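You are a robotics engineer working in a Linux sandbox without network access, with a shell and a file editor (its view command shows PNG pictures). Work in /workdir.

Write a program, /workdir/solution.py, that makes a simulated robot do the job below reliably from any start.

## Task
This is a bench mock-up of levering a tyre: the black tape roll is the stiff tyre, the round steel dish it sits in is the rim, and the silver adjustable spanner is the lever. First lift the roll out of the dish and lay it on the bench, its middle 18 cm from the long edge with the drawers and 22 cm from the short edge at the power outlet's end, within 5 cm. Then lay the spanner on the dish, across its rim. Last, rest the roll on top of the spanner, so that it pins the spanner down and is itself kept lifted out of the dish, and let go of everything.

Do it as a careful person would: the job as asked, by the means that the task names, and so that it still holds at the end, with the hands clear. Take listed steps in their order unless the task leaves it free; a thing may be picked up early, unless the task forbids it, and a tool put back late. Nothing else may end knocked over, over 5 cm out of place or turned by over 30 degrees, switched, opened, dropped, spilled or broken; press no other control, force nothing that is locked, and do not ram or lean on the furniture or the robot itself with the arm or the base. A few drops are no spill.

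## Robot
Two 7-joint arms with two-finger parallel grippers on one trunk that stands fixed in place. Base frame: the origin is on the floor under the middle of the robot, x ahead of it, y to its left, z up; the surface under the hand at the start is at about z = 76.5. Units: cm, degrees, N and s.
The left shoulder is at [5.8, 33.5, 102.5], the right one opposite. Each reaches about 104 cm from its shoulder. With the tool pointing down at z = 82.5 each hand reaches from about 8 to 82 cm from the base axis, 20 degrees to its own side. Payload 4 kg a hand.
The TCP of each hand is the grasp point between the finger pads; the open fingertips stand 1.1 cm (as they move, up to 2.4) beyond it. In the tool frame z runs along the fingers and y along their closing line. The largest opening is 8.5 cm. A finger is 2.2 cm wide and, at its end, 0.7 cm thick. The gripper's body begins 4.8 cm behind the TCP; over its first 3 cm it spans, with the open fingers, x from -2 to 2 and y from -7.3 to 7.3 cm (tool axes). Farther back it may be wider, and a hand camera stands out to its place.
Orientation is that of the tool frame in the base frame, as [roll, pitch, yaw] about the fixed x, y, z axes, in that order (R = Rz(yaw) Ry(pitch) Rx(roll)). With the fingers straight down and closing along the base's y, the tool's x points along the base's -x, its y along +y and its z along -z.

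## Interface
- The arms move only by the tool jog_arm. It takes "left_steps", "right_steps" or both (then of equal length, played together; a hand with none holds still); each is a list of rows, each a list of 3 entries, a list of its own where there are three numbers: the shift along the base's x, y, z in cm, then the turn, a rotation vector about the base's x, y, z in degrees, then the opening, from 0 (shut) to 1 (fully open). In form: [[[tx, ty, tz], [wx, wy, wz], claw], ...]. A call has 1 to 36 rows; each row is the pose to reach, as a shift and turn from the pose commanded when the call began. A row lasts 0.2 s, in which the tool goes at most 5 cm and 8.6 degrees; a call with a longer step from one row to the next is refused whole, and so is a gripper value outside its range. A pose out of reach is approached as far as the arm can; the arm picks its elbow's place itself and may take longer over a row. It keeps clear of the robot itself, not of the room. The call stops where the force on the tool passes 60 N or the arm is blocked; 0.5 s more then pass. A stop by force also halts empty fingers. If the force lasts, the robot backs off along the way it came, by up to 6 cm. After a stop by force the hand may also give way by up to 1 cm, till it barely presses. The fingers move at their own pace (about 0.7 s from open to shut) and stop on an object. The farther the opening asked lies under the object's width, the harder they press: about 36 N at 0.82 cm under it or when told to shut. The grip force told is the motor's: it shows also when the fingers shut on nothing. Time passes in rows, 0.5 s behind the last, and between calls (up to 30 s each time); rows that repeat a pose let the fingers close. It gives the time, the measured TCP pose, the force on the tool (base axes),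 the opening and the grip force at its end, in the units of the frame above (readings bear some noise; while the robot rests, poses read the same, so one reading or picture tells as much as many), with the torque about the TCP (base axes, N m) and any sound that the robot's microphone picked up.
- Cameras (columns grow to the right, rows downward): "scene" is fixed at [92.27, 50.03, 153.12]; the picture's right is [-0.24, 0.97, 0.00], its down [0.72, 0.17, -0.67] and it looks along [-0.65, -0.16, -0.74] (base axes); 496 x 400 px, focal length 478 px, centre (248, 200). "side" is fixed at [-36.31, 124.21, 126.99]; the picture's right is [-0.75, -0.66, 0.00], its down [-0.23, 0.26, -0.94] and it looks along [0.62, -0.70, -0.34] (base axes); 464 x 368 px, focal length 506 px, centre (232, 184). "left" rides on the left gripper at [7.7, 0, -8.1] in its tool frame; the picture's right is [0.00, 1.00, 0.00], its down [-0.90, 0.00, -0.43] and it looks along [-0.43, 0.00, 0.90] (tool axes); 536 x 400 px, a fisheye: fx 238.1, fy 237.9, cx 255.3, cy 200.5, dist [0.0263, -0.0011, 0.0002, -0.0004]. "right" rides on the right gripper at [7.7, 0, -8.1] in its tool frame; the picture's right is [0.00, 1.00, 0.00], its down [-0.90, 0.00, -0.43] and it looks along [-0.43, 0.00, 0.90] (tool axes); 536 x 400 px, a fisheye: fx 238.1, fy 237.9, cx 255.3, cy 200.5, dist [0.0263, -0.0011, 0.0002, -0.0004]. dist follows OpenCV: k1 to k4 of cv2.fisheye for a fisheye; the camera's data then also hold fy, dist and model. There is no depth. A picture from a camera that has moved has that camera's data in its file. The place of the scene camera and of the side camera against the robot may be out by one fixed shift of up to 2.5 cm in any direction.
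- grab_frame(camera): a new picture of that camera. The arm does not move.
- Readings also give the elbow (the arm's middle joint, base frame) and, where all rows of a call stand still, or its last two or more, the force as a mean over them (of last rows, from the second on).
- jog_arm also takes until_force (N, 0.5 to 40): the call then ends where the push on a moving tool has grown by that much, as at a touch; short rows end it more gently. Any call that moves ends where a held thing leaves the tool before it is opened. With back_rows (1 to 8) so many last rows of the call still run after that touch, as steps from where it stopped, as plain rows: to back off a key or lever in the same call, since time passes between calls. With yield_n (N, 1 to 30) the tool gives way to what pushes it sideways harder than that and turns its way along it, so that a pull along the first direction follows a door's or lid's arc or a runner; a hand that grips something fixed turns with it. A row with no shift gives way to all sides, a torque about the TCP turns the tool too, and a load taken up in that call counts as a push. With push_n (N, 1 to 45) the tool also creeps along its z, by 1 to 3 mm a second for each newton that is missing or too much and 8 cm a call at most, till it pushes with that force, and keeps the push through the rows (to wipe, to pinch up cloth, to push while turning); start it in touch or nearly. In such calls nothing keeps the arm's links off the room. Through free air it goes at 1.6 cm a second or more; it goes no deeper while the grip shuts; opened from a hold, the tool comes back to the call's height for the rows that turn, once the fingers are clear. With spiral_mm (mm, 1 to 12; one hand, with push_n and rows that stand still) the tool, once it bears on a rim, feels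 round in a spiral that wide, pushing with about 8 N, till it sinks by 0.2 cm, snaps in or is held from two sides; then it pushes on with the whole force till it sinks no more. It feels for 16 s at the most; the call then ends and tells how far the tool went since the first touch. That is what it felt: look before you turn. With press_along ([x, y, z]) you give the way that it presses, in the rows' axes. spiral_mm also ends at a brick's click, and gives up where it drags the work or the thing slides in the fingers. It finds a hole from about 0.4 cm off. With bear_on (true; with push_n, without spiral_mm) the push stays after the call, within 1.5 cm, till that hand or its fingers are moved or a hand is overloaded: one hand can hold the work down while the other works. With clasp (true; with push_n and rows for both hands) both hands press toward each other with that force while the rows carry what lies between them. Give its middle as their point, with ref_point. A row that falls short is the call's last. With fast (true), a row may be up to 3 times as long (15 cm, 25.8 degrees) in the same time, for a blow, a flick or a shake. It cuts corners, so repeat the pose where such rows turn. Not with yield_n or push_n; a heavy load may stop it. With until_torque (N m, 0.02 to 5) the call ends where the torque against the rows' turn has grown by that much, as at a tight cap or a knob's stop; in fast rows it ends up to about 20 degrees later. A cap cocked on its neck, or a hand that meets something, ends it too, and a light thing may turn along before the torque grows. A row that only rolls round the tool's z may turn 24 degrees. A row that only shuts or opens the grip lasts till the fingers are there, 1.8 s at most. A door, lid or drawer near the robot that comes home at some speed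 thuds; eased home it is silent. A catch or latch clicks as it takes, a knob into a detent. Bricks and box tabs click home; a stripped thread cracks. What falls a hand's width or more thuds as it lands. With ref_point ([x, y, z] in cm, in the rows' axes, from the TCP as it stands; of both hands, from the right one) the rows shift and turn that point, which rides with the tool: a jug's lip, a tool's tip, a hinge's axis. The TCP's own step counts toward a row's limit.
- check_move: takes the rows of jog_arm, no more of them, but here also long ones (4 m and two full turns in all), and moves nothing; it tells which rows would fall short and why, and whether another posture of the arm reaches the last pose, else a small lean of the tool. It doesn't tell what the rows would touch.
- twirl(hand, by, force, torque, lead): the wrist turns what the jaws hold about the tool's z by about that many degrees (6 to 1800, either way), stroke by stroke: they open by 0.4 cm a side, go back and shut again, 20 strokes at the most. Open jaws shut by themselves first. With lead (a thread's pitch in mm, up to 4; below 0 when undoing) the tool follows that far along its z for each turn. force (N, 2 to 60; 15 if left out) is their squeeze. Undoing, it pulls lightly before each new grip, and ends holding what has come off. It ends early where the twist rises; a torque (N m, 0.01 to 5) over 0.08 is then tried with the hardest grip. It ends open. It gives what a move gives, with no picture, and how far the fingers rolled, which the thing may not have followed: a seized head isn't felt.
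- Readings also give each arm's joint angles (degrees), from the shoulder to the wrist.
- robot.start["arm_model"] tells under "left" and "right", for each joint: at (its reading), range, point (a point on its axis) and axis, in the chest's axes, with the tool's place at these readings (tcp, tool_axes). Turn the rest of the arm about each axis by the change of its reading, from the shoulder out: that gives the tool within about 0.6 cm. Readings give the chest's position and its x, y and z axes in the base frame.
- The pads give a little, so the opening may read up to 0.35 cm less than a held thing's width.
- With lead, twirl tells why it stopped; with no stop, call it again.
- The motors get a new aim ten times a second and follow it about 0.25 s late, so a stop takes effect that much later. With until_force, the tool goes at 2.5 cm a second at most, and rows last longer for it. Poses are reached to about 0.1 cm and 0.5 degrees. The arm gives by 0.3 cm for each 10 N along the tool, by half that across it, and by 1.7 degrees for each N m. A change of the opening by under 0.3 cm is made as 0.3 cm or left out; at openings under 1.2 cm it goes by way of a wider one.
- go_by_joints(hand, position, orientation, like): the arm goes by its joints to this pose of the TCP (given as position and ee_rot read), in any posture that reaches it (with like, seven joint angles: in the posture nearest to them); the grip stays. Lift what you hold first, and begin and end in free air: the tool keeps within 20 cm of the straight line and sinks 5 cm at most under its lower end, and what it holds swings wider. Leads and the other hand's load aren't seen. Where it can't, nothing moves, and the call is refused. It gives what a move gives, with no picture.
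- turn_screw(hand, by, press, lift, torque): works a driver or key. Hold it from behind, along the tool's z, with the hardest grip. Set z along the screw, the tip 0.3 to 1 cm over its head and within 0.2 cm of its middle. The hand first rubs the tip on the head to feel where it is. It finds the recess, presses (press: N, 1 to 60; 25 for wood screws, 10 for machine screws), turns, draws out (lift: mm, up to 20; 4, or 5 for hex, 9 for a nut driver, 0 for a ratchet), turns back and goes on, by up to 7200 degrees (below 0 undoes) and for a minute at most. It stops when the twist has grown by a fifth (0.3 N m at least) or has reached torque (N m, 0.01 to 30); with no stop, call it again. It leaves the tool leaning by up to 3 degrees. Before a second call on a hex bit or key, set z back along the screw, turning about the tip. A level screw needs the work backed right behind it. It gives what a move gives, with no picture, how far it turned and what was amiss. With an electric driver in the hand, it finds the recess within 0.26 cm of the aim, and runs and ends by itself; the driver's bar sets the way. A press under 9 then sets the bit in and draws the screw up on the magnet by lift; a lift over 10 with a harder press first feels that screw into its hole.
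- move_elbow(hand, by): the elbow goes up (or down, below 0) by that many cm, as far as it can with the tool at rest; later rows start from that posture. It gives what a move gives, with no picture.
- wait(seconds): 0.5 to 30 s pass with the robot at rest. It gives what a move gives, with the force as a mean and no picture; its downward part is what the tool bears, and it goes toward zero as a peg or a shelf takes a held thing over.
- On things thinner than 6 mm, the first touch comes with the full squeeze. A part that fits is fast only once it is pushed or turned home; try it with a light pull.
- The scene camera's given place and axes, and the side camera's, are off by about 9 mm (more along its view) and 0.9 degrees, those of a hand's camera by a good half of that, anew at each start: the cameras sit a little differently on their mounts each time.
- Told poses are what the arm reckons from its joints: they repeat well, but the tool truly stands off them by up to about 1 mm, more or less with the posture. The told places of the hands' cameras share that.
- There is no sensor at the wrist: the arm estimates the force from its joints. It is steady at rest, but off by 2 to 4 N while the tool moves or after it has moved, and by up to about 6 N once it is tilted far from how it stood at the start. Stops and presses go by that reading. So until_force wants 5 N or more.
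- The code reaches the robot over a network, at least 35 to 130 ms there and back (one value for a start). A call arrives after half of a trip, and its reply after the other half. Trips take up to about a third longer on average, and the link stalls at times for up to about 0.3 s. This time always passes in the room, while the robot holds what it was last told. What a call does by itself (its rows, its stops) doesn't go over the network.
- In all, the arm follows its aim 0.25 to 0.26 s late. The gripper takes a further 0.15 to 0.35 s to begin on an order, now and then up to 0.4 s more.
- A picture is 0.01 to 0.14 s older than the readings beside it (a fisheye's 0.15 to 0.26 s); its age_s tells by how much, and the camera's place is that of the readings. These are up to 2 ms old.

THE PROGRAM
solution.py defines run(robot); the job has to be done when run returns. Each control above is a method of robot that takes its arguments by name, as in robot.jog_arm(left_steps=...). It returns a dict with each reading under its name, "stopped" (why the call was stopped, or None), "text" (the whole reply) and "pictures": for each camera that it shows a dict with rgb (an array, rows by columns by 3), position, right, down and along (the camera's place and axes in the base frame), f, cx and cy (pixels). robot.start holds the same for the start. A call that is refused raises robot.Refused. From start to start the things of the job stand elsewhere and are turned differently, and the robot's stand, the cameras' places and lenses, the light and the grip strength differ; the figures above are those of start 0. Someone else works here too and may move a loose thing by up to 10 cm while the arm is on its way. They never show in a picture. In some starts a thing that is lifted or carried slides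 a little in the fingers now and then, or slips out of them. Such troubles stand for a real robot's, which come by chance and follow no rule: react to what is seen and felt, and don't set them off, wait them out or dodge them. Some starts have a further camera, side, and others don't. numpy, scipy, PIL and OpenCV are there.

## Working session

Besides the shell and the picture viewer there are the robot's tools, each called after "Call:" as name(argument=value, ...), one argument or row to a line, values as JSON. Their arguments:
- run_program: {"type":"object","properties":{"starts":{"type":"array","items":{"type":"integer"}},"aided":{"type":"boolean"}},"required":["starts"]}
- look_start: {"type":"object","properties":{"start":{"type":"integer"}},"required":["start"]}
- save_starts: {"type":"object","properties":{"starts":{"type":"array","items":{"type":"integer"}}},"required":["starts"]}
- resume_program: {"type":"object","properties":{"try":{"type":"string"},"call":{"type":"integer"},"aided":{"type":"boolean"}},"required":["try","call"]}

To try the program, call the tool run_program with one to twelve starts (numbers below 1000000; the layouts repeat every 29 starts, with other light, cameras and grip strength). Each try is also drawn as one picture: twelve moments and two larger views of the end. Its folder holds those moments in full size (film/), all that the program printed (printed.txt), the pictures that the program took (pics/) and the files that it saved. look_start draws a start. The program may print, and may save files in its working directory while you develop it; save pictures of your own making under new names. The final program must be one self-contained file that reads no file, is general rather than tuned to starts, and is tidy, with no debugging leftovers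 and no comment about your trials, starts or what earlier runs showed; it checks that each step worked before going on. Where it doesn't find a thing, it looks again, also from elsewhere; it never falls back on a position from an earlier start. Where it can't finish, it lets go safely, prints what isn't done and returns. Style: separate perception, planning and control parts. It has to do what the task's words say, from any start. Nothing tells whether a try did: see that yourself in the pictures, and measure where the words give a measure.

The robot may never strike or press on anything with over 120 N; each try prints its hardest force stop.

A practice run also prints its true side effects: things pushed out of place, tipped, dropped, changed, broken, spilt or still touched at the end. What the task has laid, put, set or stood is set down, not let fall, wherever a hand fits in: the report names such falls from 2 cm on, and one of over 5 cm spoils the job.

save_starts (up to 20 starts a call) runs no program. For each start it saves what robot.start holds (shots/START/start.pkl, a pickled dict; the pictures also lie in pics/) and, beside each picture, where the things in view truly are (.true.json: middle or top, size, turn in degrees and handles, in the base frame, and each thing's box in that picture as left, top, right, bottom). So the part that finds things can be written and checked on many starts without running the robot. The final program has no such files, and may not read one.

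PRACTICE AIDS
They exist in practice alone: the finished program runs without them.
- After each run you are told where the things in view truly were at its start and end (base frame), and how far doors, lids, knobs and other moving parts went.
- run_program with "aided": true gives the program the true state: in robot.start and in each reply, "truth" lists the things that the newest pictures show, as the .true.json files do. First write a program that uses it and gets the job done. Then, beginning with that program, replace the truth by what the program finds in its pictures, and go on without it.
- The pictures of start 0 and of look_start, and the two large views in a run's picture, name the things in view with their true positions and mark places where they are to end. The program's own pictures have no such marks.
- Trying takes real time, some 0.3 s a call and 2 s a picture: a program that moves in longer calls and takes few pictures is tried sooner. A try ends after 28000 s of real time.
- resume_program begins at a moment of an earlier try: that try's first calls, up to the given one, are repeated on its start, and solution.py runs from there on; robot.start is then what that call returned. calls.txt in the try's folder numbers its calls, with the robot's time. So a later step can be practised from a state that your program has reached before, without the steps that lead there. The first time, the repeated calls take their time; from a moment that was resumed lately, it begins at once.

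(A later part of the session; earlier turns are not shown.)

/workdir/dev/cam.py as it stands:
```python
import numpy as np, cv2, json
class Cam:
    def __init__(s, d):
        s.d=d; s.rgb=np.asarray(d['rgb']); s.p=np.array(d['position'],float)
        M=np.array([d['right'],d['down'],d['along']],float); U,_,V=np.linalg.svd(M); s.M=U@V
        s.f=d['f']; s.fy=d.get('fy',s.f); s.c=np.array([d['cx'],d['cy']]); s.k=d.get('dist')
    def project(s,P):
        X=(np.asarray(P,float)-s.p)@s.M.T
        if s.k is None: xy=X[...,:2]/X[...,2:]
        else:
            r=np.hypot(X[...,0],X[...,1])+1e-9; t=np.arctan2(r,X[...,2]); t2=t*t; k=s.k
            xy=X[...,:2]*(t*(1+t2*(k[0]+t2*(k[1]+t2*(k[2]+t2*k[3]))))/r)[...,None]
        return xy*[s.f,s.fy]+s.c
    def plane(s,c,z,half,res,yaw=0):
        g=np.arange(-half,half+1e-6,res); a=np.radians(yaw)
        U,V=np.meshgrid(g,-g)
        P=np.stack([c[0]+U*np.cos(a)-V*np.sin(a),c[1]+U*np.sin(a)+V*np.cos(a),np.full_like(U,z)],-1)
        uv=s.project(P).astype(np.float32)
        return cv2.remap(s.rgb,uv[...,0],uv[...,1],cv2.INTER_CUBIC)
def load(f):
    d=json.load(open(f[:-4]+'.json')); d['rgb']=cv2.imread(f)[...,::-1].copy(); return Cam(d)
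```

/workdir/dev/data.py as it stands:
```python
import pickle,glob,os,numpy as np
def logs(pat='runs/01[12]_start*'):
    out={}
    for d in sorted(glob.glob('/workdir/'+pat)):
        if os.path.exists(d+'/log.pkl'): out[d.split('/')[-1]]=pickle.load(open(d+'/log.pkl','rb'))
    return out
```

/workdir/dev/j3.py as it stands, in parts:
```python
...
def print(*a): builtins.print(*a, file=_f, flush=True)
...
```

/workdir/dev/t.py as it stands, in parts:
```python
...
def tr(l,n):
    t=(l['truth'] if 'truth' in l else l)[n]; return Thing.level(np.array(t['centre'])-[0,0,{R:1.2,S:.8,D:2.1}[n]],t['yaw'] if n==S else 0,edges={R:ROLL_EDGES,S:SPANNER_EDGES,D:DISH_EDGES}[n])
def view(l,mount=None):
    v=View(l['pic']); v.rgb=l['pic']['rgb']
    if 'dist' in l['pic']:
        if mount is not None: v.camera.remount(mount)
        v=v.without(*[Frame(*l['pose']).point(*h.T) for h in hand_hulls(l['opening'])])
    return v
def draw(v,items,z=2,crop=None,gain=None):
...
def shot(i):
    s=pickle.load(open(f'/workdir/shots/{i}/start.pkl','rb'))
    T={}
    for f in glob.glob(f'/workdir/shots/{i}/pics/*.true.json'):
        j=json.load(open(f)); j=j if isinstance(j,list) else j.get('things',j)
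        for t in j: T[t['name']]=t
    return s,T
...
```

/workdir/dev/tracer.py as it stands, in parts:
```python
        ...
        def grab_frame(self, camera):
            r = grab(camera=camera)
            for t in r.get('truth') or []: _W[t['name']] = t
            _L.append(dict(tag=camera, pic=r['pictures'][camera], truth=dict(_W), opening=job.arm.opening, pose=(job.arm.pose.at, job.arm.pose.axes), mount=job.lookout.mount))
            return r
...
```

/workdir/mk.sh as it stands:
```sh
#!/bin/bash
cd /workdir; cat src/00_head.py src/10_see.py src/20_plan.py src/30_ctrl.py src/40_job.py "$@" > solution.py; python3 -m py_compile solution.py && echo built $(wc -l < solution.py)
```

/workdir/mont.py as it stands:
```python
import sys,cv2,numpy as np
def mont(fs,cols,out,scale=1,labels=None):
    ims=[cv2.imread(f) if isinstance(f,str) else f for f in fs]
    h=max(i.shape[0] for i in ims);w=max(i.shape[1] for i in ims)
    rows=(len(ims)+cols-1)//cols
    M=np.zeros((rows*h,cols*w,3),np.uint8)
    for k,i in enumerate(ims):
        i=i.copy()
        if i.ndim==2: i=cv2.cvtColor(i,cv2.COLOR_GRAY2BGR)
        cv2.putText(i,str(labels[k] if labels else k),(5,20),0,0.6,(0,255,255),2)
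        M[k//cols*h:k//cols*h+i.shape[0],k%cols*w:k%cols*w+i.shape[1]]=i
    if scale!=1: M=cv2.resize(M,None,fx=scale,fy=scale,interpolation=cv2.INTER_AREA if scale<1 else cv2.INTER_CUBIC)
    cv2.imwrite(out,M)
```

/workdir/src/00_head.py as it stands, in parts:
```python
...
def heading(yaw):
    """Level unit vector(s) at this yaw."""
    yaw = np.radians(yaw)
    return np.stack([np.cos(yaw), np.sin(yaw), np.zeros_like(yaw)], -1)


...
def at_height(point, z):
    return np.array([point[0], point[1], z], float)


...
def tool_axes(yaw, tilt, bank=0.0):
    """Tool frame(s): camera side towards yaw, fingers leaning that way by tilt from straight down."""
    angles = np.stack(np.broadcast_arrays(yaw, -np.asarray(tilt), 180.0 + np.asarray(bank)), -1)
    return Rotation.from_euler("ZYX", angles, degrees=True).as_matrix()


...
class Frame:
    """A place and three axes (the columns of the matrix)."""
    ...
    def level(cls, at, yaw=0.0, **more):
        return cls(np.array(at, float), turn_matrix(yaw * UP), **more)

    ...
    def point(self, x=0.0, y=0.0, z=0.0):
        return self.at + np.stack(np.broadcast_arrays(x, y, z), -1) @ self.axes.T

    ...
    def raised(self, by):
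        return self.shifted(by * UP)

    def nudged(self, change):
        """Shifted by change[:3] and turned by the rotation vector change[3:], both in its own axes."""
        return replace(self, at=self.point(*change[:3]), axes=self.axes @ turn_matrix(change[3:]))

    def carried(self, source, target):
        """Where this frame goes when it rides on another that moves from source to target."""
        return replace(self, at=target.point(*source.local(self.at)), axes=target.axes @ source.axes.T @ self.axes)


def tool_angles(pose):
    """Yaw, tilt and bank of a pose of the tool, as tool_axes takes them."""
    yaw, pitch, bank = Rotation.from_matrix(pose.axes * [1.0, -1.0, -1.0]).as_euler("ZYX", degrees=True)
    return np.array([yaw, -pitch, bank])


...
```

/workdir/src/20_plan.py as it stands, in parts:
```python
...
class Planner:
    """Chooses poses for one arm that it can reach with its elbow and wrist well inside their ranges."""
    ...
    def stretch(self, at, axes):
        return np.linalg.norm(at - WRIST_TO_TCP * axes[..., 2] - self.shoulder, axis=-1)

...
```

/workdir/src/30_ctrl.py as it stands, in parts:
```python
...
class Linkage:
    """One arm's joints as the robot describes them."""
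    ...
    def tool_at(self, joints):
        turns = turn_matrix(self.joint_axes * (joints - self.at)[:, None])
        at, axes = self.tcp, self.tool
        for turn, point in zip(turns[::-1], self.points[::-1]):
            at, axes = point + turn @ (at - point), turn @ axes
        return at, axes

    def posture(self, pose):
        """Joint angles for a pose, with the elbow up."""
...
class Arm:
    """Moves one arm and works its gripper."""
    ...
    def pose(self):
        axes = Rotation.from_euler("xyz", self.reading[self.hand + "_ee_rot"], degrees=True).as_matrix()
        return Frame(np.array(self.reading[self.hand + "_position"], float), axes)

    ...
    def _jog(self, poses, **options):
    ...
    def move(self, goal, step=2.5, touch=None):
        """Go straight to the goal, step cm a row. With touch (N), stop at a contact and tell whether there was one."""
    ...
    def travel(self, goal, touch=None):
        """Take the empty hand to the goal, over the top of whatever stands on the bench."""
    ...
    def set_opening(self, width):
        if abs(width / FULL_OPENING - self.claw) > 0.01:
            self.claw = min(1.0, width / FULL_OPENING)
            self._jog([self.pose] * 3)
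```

```bash
cd /workdir && for d in runs/011_* runs/012_*; do echo $d; grep -A2 rollpre $d/trace.txt | head -3 | cut -c1-200; done; grep -n "def roll_grip" -A28 dev/old_plan.py; grep -n "def move" -B22 -A22 dev/old_ctrl.py
```

```text
runs/011_start3
rollpre t56 [72.83  7.36 84.98] y-9.3 t1.9 w 2.69 q [21, 69, -2, 24, 2, 85, -12] R [72.1, 2.8, 79.1] 0 S [93.2, 27.7, 77.3] -128.0 0 D [72.1, 2.8, 78.6]
False False
rollgrip t64 [72.79  6.89 81.03] y-9.6 t1.9 w 1.96 q [21, 70, -2, 28, 2, 80, -12] R [72.3, 2.4, 79.1] 0 S [93.2, 27.7, 77.3] -128.0 0 D [72.1, 2.8, 78.6]
runs/012_start12
rollpre t54 [72.75  7.35 85.09] y-9.7 t3.9 w 2.72 q [21, 65, -2, 32, 3, 79, -12] R [72.1, 2.8, 79.1] 0 S [94.7, 34.0, 77.3] -142.0 0 D [72.1, 2.8, 78.6]
False False
rollgrip t62 [72.72  6.83 81.11] y-9.5 t4.1 w 1.92 q [21, 67, -2, 35, 3, 74, -13] R [72.1, 2.3, 79.1] 0 S [94.7, 34.0, 77.3] -142.0 0 D [72.1, 2.8, 78.6]
runs/012_start17
rollpre t54 [72.45 -4.04 85.1 ] y-41.2 t11.9 w 2.69 q [29, 66, 2, 30, -5, 72, 14] R [75.7, -0.7, 79.1] 0 S [86.3, 31.7, 77.3] 21.0 0 D [75.7, -0.7, 78.6]
False False
rollgrip t62 [72.84 -3.59 81.15] y-40.9 t12.1 w 1.95 q [28, 68, 2, 33, -5, 67, 15] R [76.1, -0.2, 79.1] 0 S [86.3, 31.7, 77.3] 21.0 0 D [75.7, -0.7, 78.6]
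runs/012_start20
rollpre t70 [45.06 38.46 84.96] y14.0 t-0.0 w 2.68 q [-8, 27, 1, 113, 0, 40, -5] R [44.0, 43.0, 79.1] 0 S [32.3, 71.1, 77.3] 90.0 0 D [44.0, 43.0, 78.6]
True False
rollgrip t78 [44.95 39.07 80.88] y13.8 t-0.4 w 1.65 q [-8, 32, 1, 114, 0, 34, -4] R [43.8, 43.6, 79.1] 0 S [32.3, 71.1, 77.3] 90.0 0 D [44.0, 43.0, 78.6]
runs/012_start24
rollpre t54 [63.02 -1.34 84.99] y-26.9 t-0.1 w 2.67 q [31, 59, 1, 45, 0, 75, -4] R [65.1, 2.8, 79.1] 0 S [87.0, 35.8, 77.3] 82.0 0 D [65.1, 2.8, 78.6]
True False
rollgrip t63 [63.28 -0.9  80.99] y-26.9 t0.1 w 1.8 q [31, 61, 0, 48, 0, 70, -3] R [65.2, 3.3, 79.1] 0 S [87.0, 35.8, 77.3] 82.0 0 D [65.0, 2.8, 78.6]
runs/012_start37
rollpre t55 [65.65 -4.28 84.97] y-38.5 t2.0 w 2.69 q [32, 65, 3, 33, -4, 80, 8] R [68.6, -0.7, 79.1] 0 S [66.9, 16.4, 77.3] -129.0 0 D [68.6, -0.7, 78.6]
False False
rollgrip t63 [66.1  -3.87 80.99] y-38.3 t1.9 w 1.88 q [32, 67, 3, 35, -3, 76, 8] R [69.0, -0.3, 79.1] 0 S [66.9, 16.4, 77.3] -129.0 0 D [68.6, -0.7, 78.6]
runs/012_start43
rollpre t54 [73.41  0.26 85.18] y-19.6 t10.2 w 2.72 q [26, 66, 0, 32, 2, 72, -7] R [72.1, -4.2, 79.1] 0 S [83.6, 12.4, 77.3] 60.0 0 D [72.1, -4.2, 78.6]
False False
rollgrip t61 [73.33 -0.31 81.1 ] y-19.6 t9.9 w 1.92 q [26, 68, 0, 34, 1, 68, -7] R [72.0, -4.7, 79.1] 0 S [83.6, 12.4, 77.3] 60.0 0 D [72.1, -4.2, 78.6]
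runs/012_start52
rollpre t54 [ 64.76 -10.47  85.11] y-53.4 t7.2 w 2.69 q [36, 65, 2, 33, -4, 75, 19] R [68.6, -7.8, 79.1] 0 S [94.4, 22.7, 77.3] 40.0 0 D [68.6, -7.8, 78.6]
False False
rollgrip t61 [ 65.22 -10.07  81.02] y-53.4 t7.1 w 1.89 q [35, 68, 2, 35, -4, 71, 20] R [69.1, -7.5, 79.1] 0 S [94.4, 22.7, 77.3] 40.0 0 D [68.6, -7.8, 78.6]
runs/012_start57
rollpre t56 [ 64.8  -10.48  85.09] y-53.3 t7.2 w 2.71 q [36, 65, 2, 32, -4, 76, 19] R [68.6, -7.8, 79.1] 0 S [88.4, 24.5, 77.3] 102.0 0 D [68.6, -7.8, 78.6]
False False
rollgrip t64 [ 65.27 -10.12  81.1 ] y-53.1 t6.9 w 1.88 q [36, 68, 2, 34, -4, 72, 19] R [69.1, -7.5, 79.1] 0 S [88.4, 24.5, 77.3] 102.0 0 D [68.6, -7.8, 78.6]
runs/012_start7
rollpre t56 [62.23 -7.83 85.  ] y-37.5 t-0.1 w 2.69 q [36, 66, 2, 31, -2, 83, 2] R [65.1, -4.2, 79.1] 0 S [87.2, 23.0, 77.3] -111.0 0 D [65.1, -4.2, 78.6]
False False
rollgrip t63 [62.63 -7.39 80.93] y-37.5 t-0.0 w 1.87 q [36, 67, 2, 35, -2, 78, 3] R [65.4, -3.7, 79.1] 0 S [87.2, 23.0, 77.3] -111.0 0 D [65.1, -4.2, 78.6]
runs/012_start9
rollpre t70 [45.19 38.54 84.99] y13.8 t-0.0 w 2.74 q [-8, 27, 0, 112, 0, 40, -5] R [44.0, 43.0, 79.1] 0 S [26.3, 52.4, 77.3] 81.0 0 D [44.0, 43.0, 78.6]
True True
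rollgrip t77 [45.12 38.58 82.42] y13.9 t-0.1 w 1.66 q [-8, 30, 1, 114, 0, 36, -5] R [44.1, 43.0, 79.1] 0 S [26.3, 52.4, 77.3] 81.0 0 D [44.0, 43.0, 78.6]
102:    def roll_grip(self, roll, dish, destination):
103-        """A pinch on the roll's wall that can also be set down at the destination.
104-
105-        Gives the pose and the level direction from the roll's middle to the fingers.
106-        """
107-        least = self.least_tilt(at_height(destination, destination[2] + 2.0), 3.0)
108-        turn, tilt, side = grid(np.arange(-180, 180, 5), least + np.arange(0, 31, 2), (-1, 1))
109-        yaw = self.outward(roll.top) + turn
110-        axes, spoke = tool_axes(yaw, tilt), heading(yaw + 90.0 * side)
111-        in_dish = level_gap(roll.top, dish.top) < 1.5
112-        point = roll.top + ROLL_GRIP_RADIUS * spoke - (1.7 if in_dish else 2.0) * UP
113-        at = pinch_place(point, axes, ROLL_GRIP_WIDTH)
114-        cost = (turn / 45) ** 2 + (tilt / 10) ** 2 + 0.02 * self.stretch(at, axes)
115-        if in_dish:
116-            cost += 40.0 * np.maximum((spoke @ (roll.top - dish.top)) - 0.1, 0.0)
117-        else:
118-            cost += 3.0 * np.maximum(DISH_RADIUS + 7.0 - level_gap(at, dish.top), 0.0)
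119-        i = cheapest(cost, self.reaches(at, axes, 6.0), "the roll")
120-        return Pose(at[i], yaw[i], tilt[i]), spoke[i]
121-
122-    def spanner_grip(self, spanner, dish):
123-        """A pinch across the handle, near the balance point and as square to it as the reach allows."""
124-        least = self.least_tilt(dish.top + 2.5 * UP, 3.0)
125-        along, flip, skew, tilt = grid(np.arange(-8.5, 1.6, 1.0), (0, 180), np.arange(-48, 49, 3),
126-                                       np.arange(least, 59, 2))
127-        yaw = spanner.yaw + flip + skew
128-        axes = tool_axes(yaw, tilt)
129-        at = pinch_place(spanner.point(along) + 0.2 * UP, axes, HANDLE_WIDTH)
130-        outline = at[:, None] + np.einsum("nij,kj->nki", axes, hand_outline(6.0))
26-        return self.reading[self.hand + "_grasp_force"]
27-
28-    def _jog(self, poses, **options):
29-        now = self.pose
30-        rows = [[(p.at - now.at).tolist(),
31-                 Rotation.from_matrix(p.axes @ now.axes.T).as_rotvec(degrees=True).tolist(), self.claw]
32-                for p in poses]
33-        self.reading = self.robot.jog_arm(**{self.hand + "_steps": rows}, **options)
34-        return self.reading["stopped"]
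35-
36-    def _line(self, goal, step):
37-        """Poses from here to the goal; the hand turns the way that keeps its last joint in range."""
38-        now = self.pose
39-        turn = wrap(goal.yaw - now.yaw)
40-        swing = wrap(yaw_of(goal.at - self.shoulder) - yaw_of(now.at - self.shoulder))
41-        last_joint = self.reading[self.hand + "_joint angles"][6] + swing - turn
42-        turn += 360.0 * round(last_joint / 360.0)
43-        change = np.array([turn, goal.tilt - now.tilt, goal.bank - now.bank])
44-        rows = max(np.linalg.norm(goal.at - now.at) / step, np.linalg.norm(change) / min(7.0, 4.0 * step), 1.0)
45-        return [Pose(now.at + t * (goal.at - now.at), *([now.yaw, now.tilt, now.bank] + t * change))
46-                for t in np.linspace(0.0, 1.0, math.ceil(rows) + 1)[1:]]
47-
48:    def move(self, goal, step=3.5, touch=None):
49-        """Go to the goal, step cm a row. With touch (N), stop at a contact and tell whether there was one."""
50-        poses = self._line(goal, step)
51-        options = {"until_force": touch} if touch else {}
52-        while poses:
53-            count = 34 if abs(poses[-1].yaw - poses[0].yaw) < 150.0 else 20
54-            part, poses = poses[:count], poses[count:]
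55-            stopped = self._jog(part if poses else part + part[-1:] * 2, **options)
56-            if stopped and touch and "force" in stopped:
57-                return True
58-            if stopped:
59-                raise Setback(f"the arm {stopped.split(';')[0]}")
60-        if np.linalg.norm(self.pose.at - goal.at) > 1.5:
61-            raise Setback("the arm fell short of its aim")
62-        return False
63-
64-    def _swing(self, goal):
65-        """Go by the joints, into the elbow-up posture; along a straight line if the robot refuses that."""
66-        angles = Rotation.from_matrix(goal.axes).as_euler("xyz", degrees=True)
67-        try:
68-            self.reading = self.robot.go_by_joints(
69-                hand=self.hand, position=goal.at.tolist(), orientation=angles.tolist(),
70-                like=self.linkage.posture(goal).tolist())
```

```bash
cd /workdir && cat > dev/e5.py <<'EOF'

def run(robot):
    arm = Arm(robot, 'left')
    c = np.array([43.93, 43.08, 77.9])
    arm.travel(Frame(c + [0, 0, 10], tool_axes(14, 0)))
    arm.set_opening(2.7)
    for yaw in (14, 9, 4, -1, -6, -11, -16, -21, -26):
        g = Frame(at_height(c + 4.62 * heading(yaw + 90), 80.96), tool_axes(yaw, 0))
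        arm.move(g.raised(2.6), 1.0)
        f0 = np.array(arm.reading['left_force']); t0 = np.array(arm.reading['left_wrist_torque'])
        hit = arm.move(g.raised(0.3), 0.1, touch=8)
        r = arm.reading
        print(yaw, hit, (arm.pose.at - g.at).round(2), (np.array(r['left_force']) - f0).round(1), ((np.array(r['left_wrist_torque']) - t0) @ arm.pose.axes).round(2), arm.opening,
              [t['centre'] for t in robot.grab_frame(camera='left')['truth'] if 'roll' in t['name'] or 'dish' in t['name']])
        arm.move(g.raised(2.6), 1.0)
EOF
./mk.sh dev/e5.py
```

```text
built 1158
```

Call:
run_program(
  starts=[0],
  aided=true,
)

```text
start 0: the program ran to its end; ended at 75 s after 39 calls; force stops 0; side effects: none; picture: runs/016_start0/film.png
truly, at the start (base frame, cm): gaffer tape roll middle [44.0, 43.0, 79.1], turned -90.0 degrees; workbench front top [36.0, 69.0, 76.5], turned -90.0 degrees; adjustable spanner middle [38.1, 66.9, 77.3], turned -146.0 degrees; steel parts dish middle [44.0, 43.0, 78.6], turned -90.0 degrees; medium lag bolt middle [57.0, 52.7, 77.3], turned -90.0 degrees; short lag bolt middle [61.5, 54.2, 77.3], turned -90.0 degrees; grey thermometer trigger middle [54.9, 78.7, 78.6], slid to -0.0 (shut 0.0, open 0.7); infrared thermometer middle [56.1, 77.2, 78.6], turned 180.0 degrees; impact socket middle [68.0, 68.0, 78.4], turned -90.0 degrees; impact socket middle [66.5, 74.0, 78.5], turned -90.0 degrees; flat washer middle [68.5, 48.0, 76.6], turned -90.0 degrees; middle bench drawer middle [38.2, 69.5, 65.5], slid to 0.0 (shut 0.0, open 32.0); flat washer middle [69.3, 43.8, 76.6], turned -90.0 degrees; wood chip middle [74.0, 66.5, 76.6], turned 53.0 degrees; flat washer middle [68.5, 39.6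, 76.6], turned -90.0 degrees; wood chip middle [75.0, 80.0, 77.8], turned 50.0 degrees
truly, at the end (base frame, cm): gaffer tape roll middle [43.9, 43.0, 79.1], turned -92.0 degrees; workbench front top [36.0, 69.0, 76.5], turned -90.0 degrees; adjustable spanner middle [38.1, 66.9, 77.3], turned -146.0 degrees; steel parts dish middle [43.9, 43.0, 78.6], turned -92.0 degrees; medium lag bolt middle [57.0, 52.7, 77.3], turned -90.0 degrees; short lag bolt middle [61.5, 54.2, 77.3], turned -90.0 degrees; flat washer middle [68.5, 48.0, 76.6], turned -90.0 degrees; flat washer middle [69.3, 43.8, 76.6], turned -90.0 degrees; flat washer middle [68.5, 39.6, 76.6], turned -90.0 degrees; right bench drawer middle [38.2, 27.7, 65.5], slid to 0.0 (shut 0.0, open 32.0); middle bench drawer middle [38.2, 69.5, 65.5], slid to 0.0 (shut 0.0, open 32.0); impact socket middle [68.0, 68.0, 78.4], turned -90.0 degrees; grey thermometer trigger middle [54.9, 78.7, 78.6], slid to -0.0 (shut 0.0, open 0.7); infrared thermometer middle [56.1, 77.2, 78.6], turned 180.0 degrees; impact socket middle [66.5, 74.0, 78.5], turned -90.0 degrees; battery pack middle [83.9, 44.2, 78.9], turned 70.0 degrees
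truly, parts that move: grey thermometer trigger slides from 0 (shut) to 7 (open) mm: -0 at the start, -0 to -0 on the way, -0 at the end; middle bench drawer slides from 0 (shut) to 320 (open) mm: 0 at the start, 0 to 0 on the way, 0 at the end; right bench drawer slides from 0 (shut) to 320 (open) mm: 0 at the start, 0 to 0 on the way, 0 at the end
14 True [-0.    0.04  1.48] [-0.5 -0.9  2.9] [ 0.06 -0.29 -0.06] 2.69 [[44.0, 43.0, 79.1], [44.0, 43.0, 78.6]]
9 True [0.05 0.08 1.48] [ 0.8 -1.   2.6] [ 0.05 -0.04 -0.16] 2.69 [[44.0, 43.0, 79.1], [44.0, 43.0, 78.6]]
4 True [0.06 0.06 1.45] [-0.6 -0.5  3.4] [-0.11  0.03  0.03] 2.69 [[43.9, 43.0, 79.1], [43.9, 43.0, 78.6]]
-1 True [0.03 0.05 1.43] [0.2 0.2 4.6] [ 0.18 -0.14 -0.16] 2.69 [[43.9, 43.0, 79.1], [43.9, 43.0, 78.6]]
-6 True [0.03 0.03 1.45] [ 0.7 -2.3  4.4] [ 0.27 -0.25  0.02] 2.69 [[43.9, 43.0, 79.1], [43.9, 43.0, 78.6]]
-11 True [0.04 0.05 1.49] [-0.1  0.4  4.5] [-0.12 -0.02 -0.09] 2.69 [[43.9, 43.0, 79.1], [43.9, 43.0, 78.6]]
-16 True [0.06 0.09 1.51] [-0.9 -0.6  3.2] [ 0.16  0.02 -0.07] 2.69 [[43.9, 43.0, 79.1], [43.9, 43.0, 78.6]]
-21 True [0.03 0.04 1.48] [0.  0.1 2.6] [ 0.15 -0.17 -0.  ] 2.72 [[43.9, 43.0, 79.1], [43.9, 43.0, 78.6]]
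-26 True [0.07 0.02 1.44] [-1.5 -0.8  2.9] [ 0.22  0.04 -0.08] 2.69 [[43.9, 43.1, 79.1], [43.9, 43.0, 78.6]]
```

```bash
cd /workdir && cat > dev/e5.py <<'EOF'

def run(robot):
    arm = Arm(robot, 'left')
    c = np.array([44.0, 43.0, 77.9])
    arm.travel(Frame(c + [0, 0, 10], tool_axes(14, 0)))
    for opening, radii in ((2.7, (3.6, 4.0, 4.15, 4.3, 4.4, 4.5, 4.6, 4.7, 4.8, 5.0, 5.3)), (2.3, (4.3, 4.4, 4.5, 4.6, 4.7, 4.8, 5.0))):
      arm.set_opening(opening)
      for rad in radii:
        yaw = 14
        g = Frame(at_height(c + rad * heading(yaw + 90), 80.96), tool_axes(yaw, 0))
        arm.move(g.raised(3.0), 1.0)
        f0 = np.array(arm.reading['left_force']); t0 = np.array(arm.reading['left_wrist_torque'])
        hit = arm.move(g.raised(0.3), 0.1, touch=6)
        r = arm.reading
        print(rad, hit, (arm.pose.at - g.at).round(2), (np.array(r['left_force']) - f0).round(1), arm.opening,
              [t['centre'] for t in robot.grab_frame(camera='left')['truth'] if 'roll' in t['name'] or 'dish' in t['name']])
        arm.move(g.raised(3.0), 1.0)
EOF
./mk.sh dev/e5.py
```

```text
built 1160
```

Call:
run_program(
  starts=[0],
  aided=true,
)

```text
start 0: the program ran to its end; ended at 162 s after 76 calls; force stops 0; side effects: none; picture: runs/017_start0/film.png
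truly, at the start (base frame, cm): gaffer tape roll middle [44.0, 43.0, 79.1], turned -90.0 degrees; workbench front top [36.0, 69.0, 76.5], turned -90.0 degrees; adjustable spanner middle [38.1, 66.9, 77.3], turned -146.0 degrees; steel parts dish middle [44.0, 43.0, 78.6], turned -90.0 degrees; medium lag bolt middle [57.0, 52.7, 77.3], turned -90.0 degrees; short lag bolt middle [61.5, 54.2, 77.3], turned -90.0 degrees; grey thermometer trigger middle [54.9, 78.7, 78.6], slid to -0.0 (shut 0.0, open 0.7); infrared thermometer middle [56.1, 77.2, 78.6], turned 180.0 degrees; impact socket middle [68.0, 68.0, 78.4], turned -90.0 degrees; impact socket middle [66.5, 74.0, 78.5], turned -90.0 degrees; flat washer middle [68.5, 48.0, 76.6], turned -90.0 degrees; middle bench drawer middle [38.2, 69.5, 65.5], slid to 0.0 (shut 0.0, open 32.0); flat washer middle [69.3, 43.8, 76.6], turned -90.0 degrees; wood chip middle [74.0, 66.5, 76.6], turned 53.0 degrees; flat washer middle [68.5, 39.6, 76.6], turned -90.0 degrees; wood chip middle [75.0, 80.0, 77.8], turned 50.0 degrees
truly, at the end (base frame, cm): gaffer tape roll middle [44.0, 43.1, 79.1], turned -89.0 degrees; workbench front top [36.0, 69.0, 76.5], turned -90.0 degrees; adjustable spanner middle [38.1, 66.9, 77.3], turned -146.0 degrees; steel parts dish middle [44.0, 43.4, 78.6], turned -88.0 degrees; medium lag bolt middle [57.0, 52.7, 77.3], turned -90.0 degrees; short lag bolt middle [61.5, 54.2, 77.3], turned -90.0 degrees; flat washer middle [68.5, 48.0, 76.6], turned -90.0 degrees; right bench drawer middle [38.2, 27.7, 65.5], slid to 0.0 (shut 0.0, open 32.0); flat washer middle [69.3, 43.8, 76.6], turned -90.0 degrees; flat washer middle [68.5, 39.6, 76.6], turned -90.0 degrees; middle bench drawer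 middle [38.2, 69.5, 65.5], slid to 0.0 (shut 0.0, open 32.0); impact socket middle [68.0, 68.0, 78.4], turned -90.0 degrees; grey thermometer trigger middle [54.9, 78.7, 78.6], slid to -0.0 (shut 0.0, open 0.7); infrared thermometer middle [56.1, 77.2, 78.6], turned 180.0 degrees; impact socket middle [66.5, 74.0, 78.5], turned -90.0 degrees; battery pack middle [83.9, 44.2, 78.9], turned 70.0 degrees
truly, parts that move: grey thermometer trigger slides from 0 (shut) to 7 (open) mm: -0 at the start, -0 to -0 on the way, -0 at the end; middle bench drawer slides from 0 (shut) to 320 (open) mm: 0 at the start, 0 to 0 on the way, 0 at the end; right bench drawer slides from 0 (shut) to 320 (open) mm: 0 at the start, 0 to 0 on the way, 0 at the end
3.6 True [0.02 0.01 1.69] [-1.2 -0.1  0.8] 2.69 [[44.0, 43.0, 79.1], [44.0, 43.0, 78.6]]
4.0 False [-0.01 -0.01  0.35] [1.1 0.9 0.1] 2.69 [[44.0, 42.9, 79.1], [44.0, 43.0, 78.6]]
4.15 False [0.03 0.   0.35] [ 0.  -0.4 -0.6] 2.69 [[44.0, 42.9, 79.1], [44.0, 43.0, 78.6]]
4.3 False [ 0.05 -0.05  0.48] [ 2.5 -2.8  3.7] 2.69 [[44.0, 42.9, 79.1], [44.0, 43.0, 78.6]]
4.4 True [ 0.03 -0.09  0.66] [ 0.  -0.4  1.9] 2.69 [[44.1, 42.9, 79.1], [44.0, 43.0, 78.6]]
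4.5 False [-0.   -0.04  0.44] [ 0.4 -2.3  3.2] 2.69 [[44.0, 43.1, 79.3], [44.0, 43.2, 78.8]]
4.6 True [ 0.03 -0.22  0.52] [ 1.1 -1.3  2.9] 2.69 [[44.0, 43.1, 79.1], [44.0, 43.2, 78.6]]
4.7 True [ 0.09 -0.1   0.9 ] [ 1.3 -5.3  2. ] 2.63 [[44.0, 43.2, 79.1], [44.0, 43.2, 78.6]]
4.8 True [ 0.06 -0.1   0.9 ] [ 1.4 -1.8  2.6] 2.69 [[44.0, 43.3, 79.1], [44.0, 43.3, 78.6]]
5.0 True [0.04 0.05 1.48] [ 0.  -0.6  1.3] 2.69 [[44.0, 43.3, 79.1], [44.0, 43.4, 78.6]]
5.3 True [ 0.05 -0.    1.51] [ 1.4 -0.1  2.1] 2.69 [[44.0, 43.4, 79.1], [44.0, 43.4, 78.6]]
4.3 True [ 0.03 -0.    1.71] [-0.9 -0.9  0.6] 2.27 [[44.0, 43.4, 79.1], [44.0, 43.4, 78.6]]
4.4 True [ 0.02 -0.04  1.71] [ 0.4 -0.5  0.4] 2.27 [[44.0, 43.4, 79.1], [44.0, 43.4, 78.6]]
4.5 False [-0.   -0.02  0.33] [ 0.8  0.1 -0.1] 2.27 [[44.0, 43.1, 79.1], [44.0, 43.4, 78.6]]
4.6 False [-0.03 -0.    0.33] [ 2.   0.  -0.4] 2.27 [[44.0, 43.1, 79.1], [44.0, 43.4, 78.6]]
4.7 False [-0.01 -0.01  0.3 ] [ 0.1 -0.9  0.2] 2.27 [[44.0, 43.1, 79.1], [44.0, 43.4, 78.6]]
4.8 False [ 0.03 -0.04  0.41] [ 0.3 -1.6  3.3] 2.27 [[44.0, 43.1, 79.1], [44.0, 43.4, 78.6]]
5.0 True [-0.01  0.03  1.65] [-1.6  2.3  0.3] 2.27 [[44.0, 43.1, 79.1], [44.0, 43.4, 78.6]]
```

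```bash
cd /workdir && cat > dev/q2.py <<'EOF'
from t import *
s,T=shot(3); L=Linkage(s,'left'); pl=Planner(L.shoulder)
print(L.limits, L.shoulder)
for at,a in [((101.09,28.95,78.87),(14,54,0)),((101.09,28.95,81),(14,54,0)),((101.09,28.95,85),(14,54,0)),((100.27,29.2,80.15),(13,51,2)),((100.31,29.75,78.95),(11,50,0)),((99.71,29.9,81.39),(10,48,1)),((99.08,29.72,79.03),(12,46,0)),((99.08,29.72,84),(12,46,0))]:
    p=Frame(np.array(at),tool_axes(*a)); q=L.posture(p); print(at,a,q.round(0),pl.stretch(p.at,p.axes).round(1), (L.tool_at(q)[0]-p.at).round(2))
l=logs('runs/015_start3')['015_start3']
ims=[]
for k in (18,19,22,23,56,57,73,74):
    v=view(l[k],l[k]['mount']); ims.append(draw(v,[tr(l[k],S)],z=1))
mont(ims,4,'/workdir/v/a.png',1,[18,19,22,23,56,57,73,74])
EOF
cd dev && python3 q2.py
```

```text
[[-175. -126. -175.    2. -175. -117. -175.]
 [ 175.  126.  175.  145.  175.  117.  175.]] [  6.41  32.66 102.46]
(101.09, 28.95, 78.87) (14, 54, 0) [ 10.  83.   8.  26.  34.  25. -51.] 71.2 [0. 0. 0.]
(101.09, 28.95, 81) (14, 54, 0) [ 10.  81.   7.  27.  33.  25. -49.] 71.1 [0. 0. 0.]
(101.09, 28.95, 85) (14, 54, 0) [  9.  78.   7.  27.  30.  28. -46.] 71.0 [0. 0. 0.]
(100.27, 29.2, 80.15) (13, 51, 2) [  9.  82.   6.  25.  30.  30. -45.] 71.4 [0. 0. 0.]
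(100.31, 29.75, 78.95) (11, 50, 0) [  7.  81.   5.  27.  23.  26. -36.] 71.1 [0. 0. 0.]
(99.71, 29.9, 81.39) (10, 48, 1) [  7.  79.   4.  27.  20.  30. -32.] 71.1 [0. 0. 0.]
(99.08, 29.72, 79.03) (12, 46, 0) [  7.  81.   4.  25.  20.  32. -33.] 71.3 [0. 0. 0.]
(99.08, 29.72, 84) (12, 46, 0) [  7.  77.   4.  25.  18.  35. -30.] 71.3 [0. 0. 0.]
```

View /workdir/v/a.png

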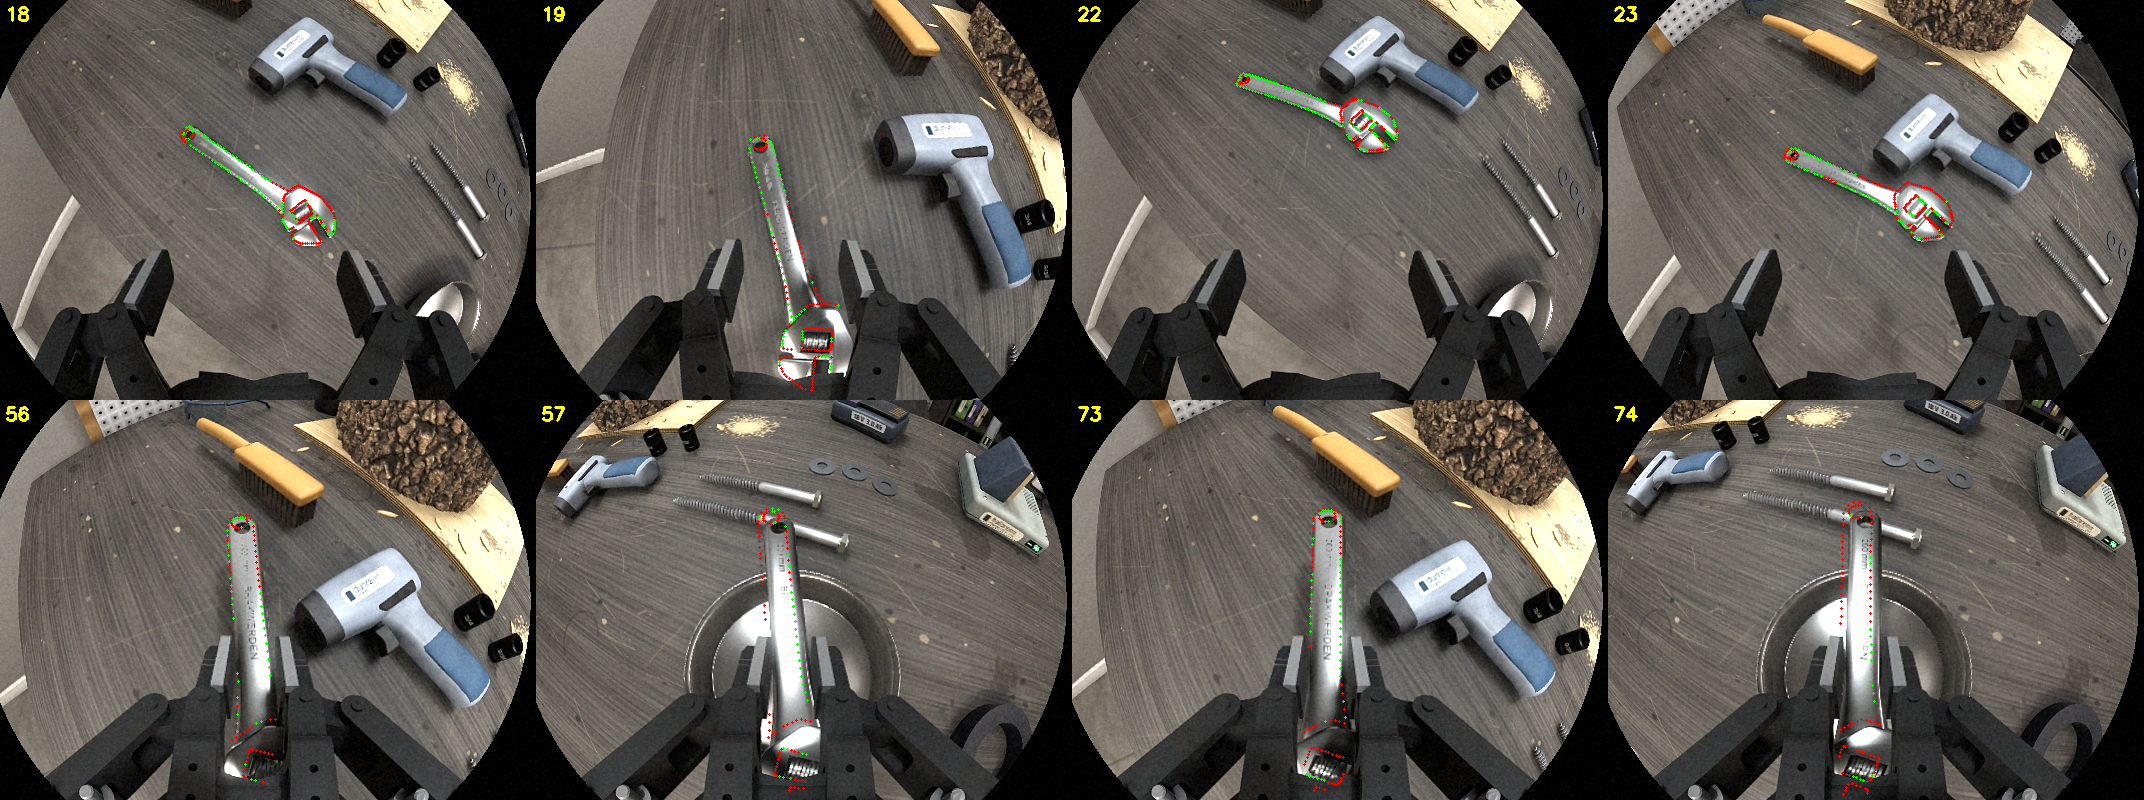

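```bash
cd /workdir && awk '$2>395 && $2<416' runs/015_start3/calls.txt; cat > dev/e6.py <<'EOF'

def run(robot):
    r = robot.start
    print(r['left_position'], r['left_ee_rot'], r['left_joint angles'], r['left_elbow'], r['left_gripper_width'])
    rows = [[[0, 0, 0.7 * k], [0, 0, 0], 0.0] for k in range(1, 9)]
    print(robot.check_move(left_steps=rows)['text'][:900])
    for k in range(6):
        r = robot.jog_arm(left_steps=[[[0, 0, 0.5], [0, 0, 0], 0.0]] + [[[0, 0, 1.0], [0, 0, 0], 0.0]] * 3)
        print(r['stopped'], r['left_position'], r['left_ee_rot'], r['left_joint angles'], r['left_elbow'], r['left_force'])
    print(r['text'][:600])
EOF
./mk.sh dev/e6.py
```

```text
219 395.9 s jog_arm
220 397.5 s jog_arm
221 402.3 s jog_arm
222 403.9 s jog_arm
223 405.7 s jog_arm
224 407.4 s jog_arm
225 411.0 s go_by_joints
226 412.4 s jog_arm
227 414.4 s jog_arm
228 414.5 s grab_frame
built 1153
```

Call:
resume_program(
  try="015_start3",
  call=220,
  aided=true,
)

```text
start 3: the program ran to its end; ended at 408 s after 7 calls; force stops 0; side effects: adjustable spanner is still touched; picture: runs/018_start3/film.png
truly, at the start (base frame, cm): gaffer tape roll middle [72.1, 2.8, 79.1], turned -135.0 degrees; workbench front top [84.8, 26.9, 76.5], turned -135.0 degrees; adjustable spanner middle [93.2, 27.7, 77.3], turned -128.0 degrees; steel parts dish middle [72.1, 2.8, 78.6], turned -135.0 degrees; right bench drawer middle [57.2, -3.9, 65.5], slid to 0.0 (shut 0.0, open 32.0); battery charger middle [78.5, -34.6, 81.8], turned -135.0 degrees; flat washer middle [87.0, -16.9, 76.6], turned -135.0 degrees
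truly, at the end (base frame, cm): gaffer tape roll middle [54.9, -10.5, 77.7], turned -168.0 degrees; workbench front top [84.8, 26.9, 76.5], turned -135.0 degrees; adjustable spanner middle [101.6, 29.7, 88.3], turned -160.0 degrees; steel parts dish middle [72.1, 2.8, 78.6], turned -135.0 degrees; grey thermometer trigger middle [105.4, 20.3, 78.6], slid to -0.0 (shut 0.0, open 0.7); infrared thermometer middle [105.1, 18.4, 78.6], turned 131.0 degrees; bench brush middle [124.5, 36.0, 79.1], turned -131.0 degrees; impact socket middle [110.0, 8.9, 78.5], turned -135.0 degrees; middle bench drawer middle [86.7, 25.7, 65.5], slid to 0.0 (shut 0.0, open 32.0); impact socket middle [106.8, 3.6, 78.4], turned -135.0 degrees; wood chip middle [122.3, 10.6, 77.8], turned 8.0 degrees; wood chip middle [120.2, 7.1, 77.8], turned 5.0 degrees; medium lag bolt middle [88.2, 0.5, 77.3], turned -135.0 degrees; short lag bolt middle [92.4, -1.6, 77.3], turned -135.0 degrees; wood chip middle [110.0, -1.7, 76.6], turned 8.0 degrees; wood chip middle [122.0, 1.8, 77.8], turned 22.0 degrees
truly, parts that move: right bench drawer slides from 0 (shut) to 320 (open) mm: 0 at the start, 0 to 0 on the way, 0 at the end; middle bench drawer slides from 0 (shut) to 320 (open) mm: 0 at the start, 0 to 0 on the way, 0 at the end; grey thermometer trigger slides from 0 (shut) to 7 (open) mm: -0 at the start, -0 to -0 on the way, -0 at the end; left bench drawer slides from 0 (shut) to 320 (open) mm: 0 at the start, 0 to 0 on the way, 0 at the end
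[99.84, 29.29, 82.4] [-177.6, -50.3, 12.7] [12.8, 79.3, 23.7, 27.0, 4.1, 29.9, -34.4] [46.52, 24.4, 110.0] 2.13
every row is in reach
None [100.16, 29.28, 84.74] [-178.2, -51.2, 13.2] [12.7, 77.7, 23.4, 26.9, 4.1, 30.5, -33.9] [46.31, 24.6, 111.21] [4.8, -2.6, 0.6]
None [100.17, 29.25, 85.91] [-178.2, -51.2, 13.2] [12.5, 76.9, 23.1, 26.5, 4.0, 31.6, -33.2] [46.21, 24.7, 111.81] [5.4, -1.7, -1.7]
None [100.16, 29.27, 86.9] [-178.3, -51.2, 13.2] [12.5, 76.1, 22.8, 26.5, 3.9, 32.3, -32.8] [46.1, 24.68, 112.31] [5.2, -2.1, -2.2]
None [100.17, 29.25, 87.85] [-178.2, -51.2, 13.1] [12.4, 75.6, 22.6, 25.8, 3.9, 33.4, -32.3] [46.01, 24.79, 112.72] [5.1, -3.1, -1.0]
None [100.17, 29.26, 88.88] [-178.3, -51.3, 13.2] [12.2, 75.0, 22.3, 25.4, 3.8, 34.3, -31.8] [45.9, 24.99, 113.2] [4.5, -2.4, -0.3]
None [100.16, 29.28, 89.93] [-178.2, -51.2, 13.2] [12.1, 74.4, 22.1, 24.8, 3.7, 35.4, -31.2] [45.79, 25.11, 113.58] [3.9, -3.1, -0.3]
time_s: 407.9
left_position: [100.16, 29.28, 89.93]
left_ee_rot: [-178.2, -51.2, 13.2]
left_force: [3.9, -3.1, -0.3]
left_mean force: [4.36, -3.16, -1.33]
left_wrist_torque: [0.19, 0.66, 0.39]
left_gripper_width: 2.13
left_grasp_force: 21.7
left_joint angles: [12.1, 74.4, 22.1, 24.8, 3.7, 35.4, -31.2]
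left_elbow: [45.79, 25.11, 113.58]
right_position: [40.01, -52.04, 108.02]
right_ee_rot: [180.0, 0.0, -28.6]
right_force: [-2.2, -2.6, -1.2]
right_mean force: [-2.1, -2.55, -1.2]
right_wrist_torque: [0.26, -0.28, -0.17]
right_gripper_width: 8.5
right_grasp_force: 0.1
right_joint angles: [-28.3, 1
```

```bash
cd /workdir && cat > dev/e6.py <<'EOF'

def run(robot):
    r = robot.start
    print(r['time_s'], r['left_position'], r['left_ee_rot'], r['left_joint angles'], r['left_elbow'], r['left_gripper_width'])
    def go(d, n):
        r = robot.jog_arm(left_steps=[[list(np.array(d) * min(k, n) / n), [0, 0, 0], 0.0] for k in range(1, n + 3)])
        print(d, n, r['time_s'], r['stopped'] and r['stopped'][:50], r['left_position'], r['left_ee_rot'], r['left_joint angles'][:4], r['left_force'])
    go([0, 0, 5], 25); go([0, 0, -4.5], 10); go([0, 0, 4.5], 12); go([0, 0, -4.5], 10); go([-4, 0, 4.5], 8); go([4, 0, -4.5], 8); go([0, 0, 4.5], 6)
EOF
./mk.sh dev/e6.py
```

```text
built 1151
```

Call:
resume_program(
  try="015_start3",
  call=219,
  aided=true,
)

```text
start 3: the program ran to its end; ended at 420 s after 7 calls; force stops 0; side effects: adjustable spanner is still touched; picture: runs/019_start3/film.png
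truly, at the start (base frame, cm): gaffer tape roll middle [72.1, 2.8, 79.1], turned -135.0 degrees; workbench front top [84.8, 26.9, 76.5], turned -135.0 degrees; adjustable spanner middle [93.2, 27.7, 77.3], turned -128.0 degrees; steel parts dish middle [72.1, 2.8, 78.6], turned -135.0 degrees; right bench drawer middle [57.2, -3.9, 65.5], slid to 0.0 (shut 0.0, open 32.0); battery charger middle [78.5, -34.6, 81.8], turned -135.0 degrees; flat washer middle [87.0, -16.9, 76.6], turned -135.0 degrees
truly, at the end (base frame, cm): gaffer tape roll middle [54.9, -10.5, 77.7], turned -168.0 degrees; workbench front top [84.8, 26.9, 76.5], turned -135.0 degrees; adjustable spanner middle [101.6, 29.8, 82.7], turned -161.0 degrees; steel parts dish middle [72.1, 2.8, 78.6], turned -135.0 degrees; grey thermometer trigger middle [105.4, 20.3, 78.6], slid to -0.0 (shut 0.0, open 0.7); infrared thermometer middle [105.1, 18.4, 78.6], turned 131.0 degrees; bench brush middle [124.5, 36.0, 79.1], turned -131.0 degrees; impact socket middle [110.0, 8.9, 78.5], turned -135.0 degrees; middle bench drawer middle [86.7, 25.7, 65.5], slid to 0.0 (shut 0.0, open 32.0); impact socket middle [106.8, 3.6, 78.4], turned -135.0 degrees; wood chip middle [122.3, 10.6, 77.8], turned 8.0 degrees; wood chip middle [120.2, 7.1, 77.8], turned 5.0 degrees; medium lag bolt middle [88.2, 0.5, 77.3], turned -135.0 degrees; wood chip middle [110.0, -1.7, 76.6], turned 8.0 degrees; short lag bolt middle [92.4, -1.6, 77.3], turned -135.0 degrees; wood chip middle [122.0, 1.8, 77.8], turned 22.0 degrees
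truly, parts that move: right bench drawer slides from 0 (shut) to 320 (open) mm: 0 at the start, 0 to 0 on the way, 0 at the end; middle bench drawer slides from 0 (shut) to 320 (open) mm: 0 at the start, 0 to 0 on the way, 0 at the end; grey thermometer trigger slides from 0 (shut) to 7 (open) mm: -0 at the start, -0 to -0 on the way, -0 at the end; left bench drawer slides from 0 (shut) to 320 (open) mm: 0 at the start, 0 to 0 on the way, 0 at the end
395.9 [100.25, 29.18, 80.17] [-178.3, -51.4, 13.3] [12.9, 81.8, 24.9, 26.2, 4.2, 27.5, -36.6] [46.82, 24.3, 108.2] 2.13
[0, 0, 5] 25 401.9 None [100.16, 29.28, 84.8] [-178.2, -51.2, 13.2] [12.6, 77.7, 23.4, 26.9] [4.9, -2.0, -2.1]
[0, 0, -4.5] 10 405.0 None [100.15, 29.2, 80.34] [-178.3, -51.2, 13.2] [12.9, 81.4, 24.8, 26.7] [5.0, -2.3, -1.9]
[0, 0, 4.5] 12 408.5 None [100.13, 29.24, 84.74] [-178.2, -51.2, 13.1] [12.7, 77.6, 23.4, 27.2] [3.6, -3.0, -0.4]
[0, 0, -4.5] 10 411.5 None [100.11, 29.15, 80.29] [-178.2, -51.2, 13.2] [13.0, 81.4, 24.8, 26.8] [4.6, -0.7, 0.8]
[-4, 0, 4.5] 8 414.1 None [96.13, 29.2, 84.76] [-178.2, -51.2, 13.0] [17.0, 69.9, 25.3, 47.2] [4.6, -2.0, -1.4]
[4, 0, -4.5] 8 416.7 None [100.11, 29.29, 80.26] [-178.2, -51.2, 13.2] [12.9, 81.4, 24.8, 26.9] [4.4, -2.1, 0.4]
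[0, 0, 4.5] 6 419.8 None [100.08, 29.37, 84.33] [-178.2, -51.2, 13.1] [12.7, 77.8, 23.5, 27.5] [2.5, -1.9, -1.4]
```

```bash
cd /workdir && awk '$2>255 && $2<286' runs/015_start3/calls.txt; cat > dev/e6.py <<'EOF'

def run(robot):
    arm = Arm(robot, 'left')
    def show(tag):
        t = [t for t in robot.grab_frame(camera='left')['truth'] if 'spanner' in t['name']][0]
        print(tag, arm.pose.at, tool_angles(arm.pose).round(0), arm.opening, arm.reading['left_force'], t['centre'], t['yaw'], t['tilt'])
    show('start')
    arm.claw = 0.0
    arm._jog([arm.pose] * 3); show('shut')
    try:
        arm.move(arm.pose.raised(0.6), 0.15); show('lift')
        p = arm.pose; tip = Frame.level(p.point(z=2.0))
        arm.move(p.carried(tip, tip.nudged([0, 0, 0, 0, 0, -30])), 0.5); show('turn')
        arm.move(arm.pose.raised(2), 0.2); show('lift')
    except Setback as e: print(e)
EOF
./mk.sh dev/e6.py
```

```text
143 256.7 s go_by_joints
144 258.0 s jog_arm
145 258.1 s grab_frame
146 260.6 s jog_arm
147 260.7 s grab_frame
148 263.6 s jog_arm
149 265.6 s jog_arm
150 269.3 s jog_arm
151 269.4 s grab_frame
152 272.1 s jog_arm
153 274.1 s jog_arm
154 275.7 s jog_arm
155 277.5 s jog_arm
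156 279.4 s jog_arm
157 281.4 s jog_arm
158 282.6 s jog_arm
159 284.4 s jog_arm
160 284.5 s grab_frame
built 1158
```

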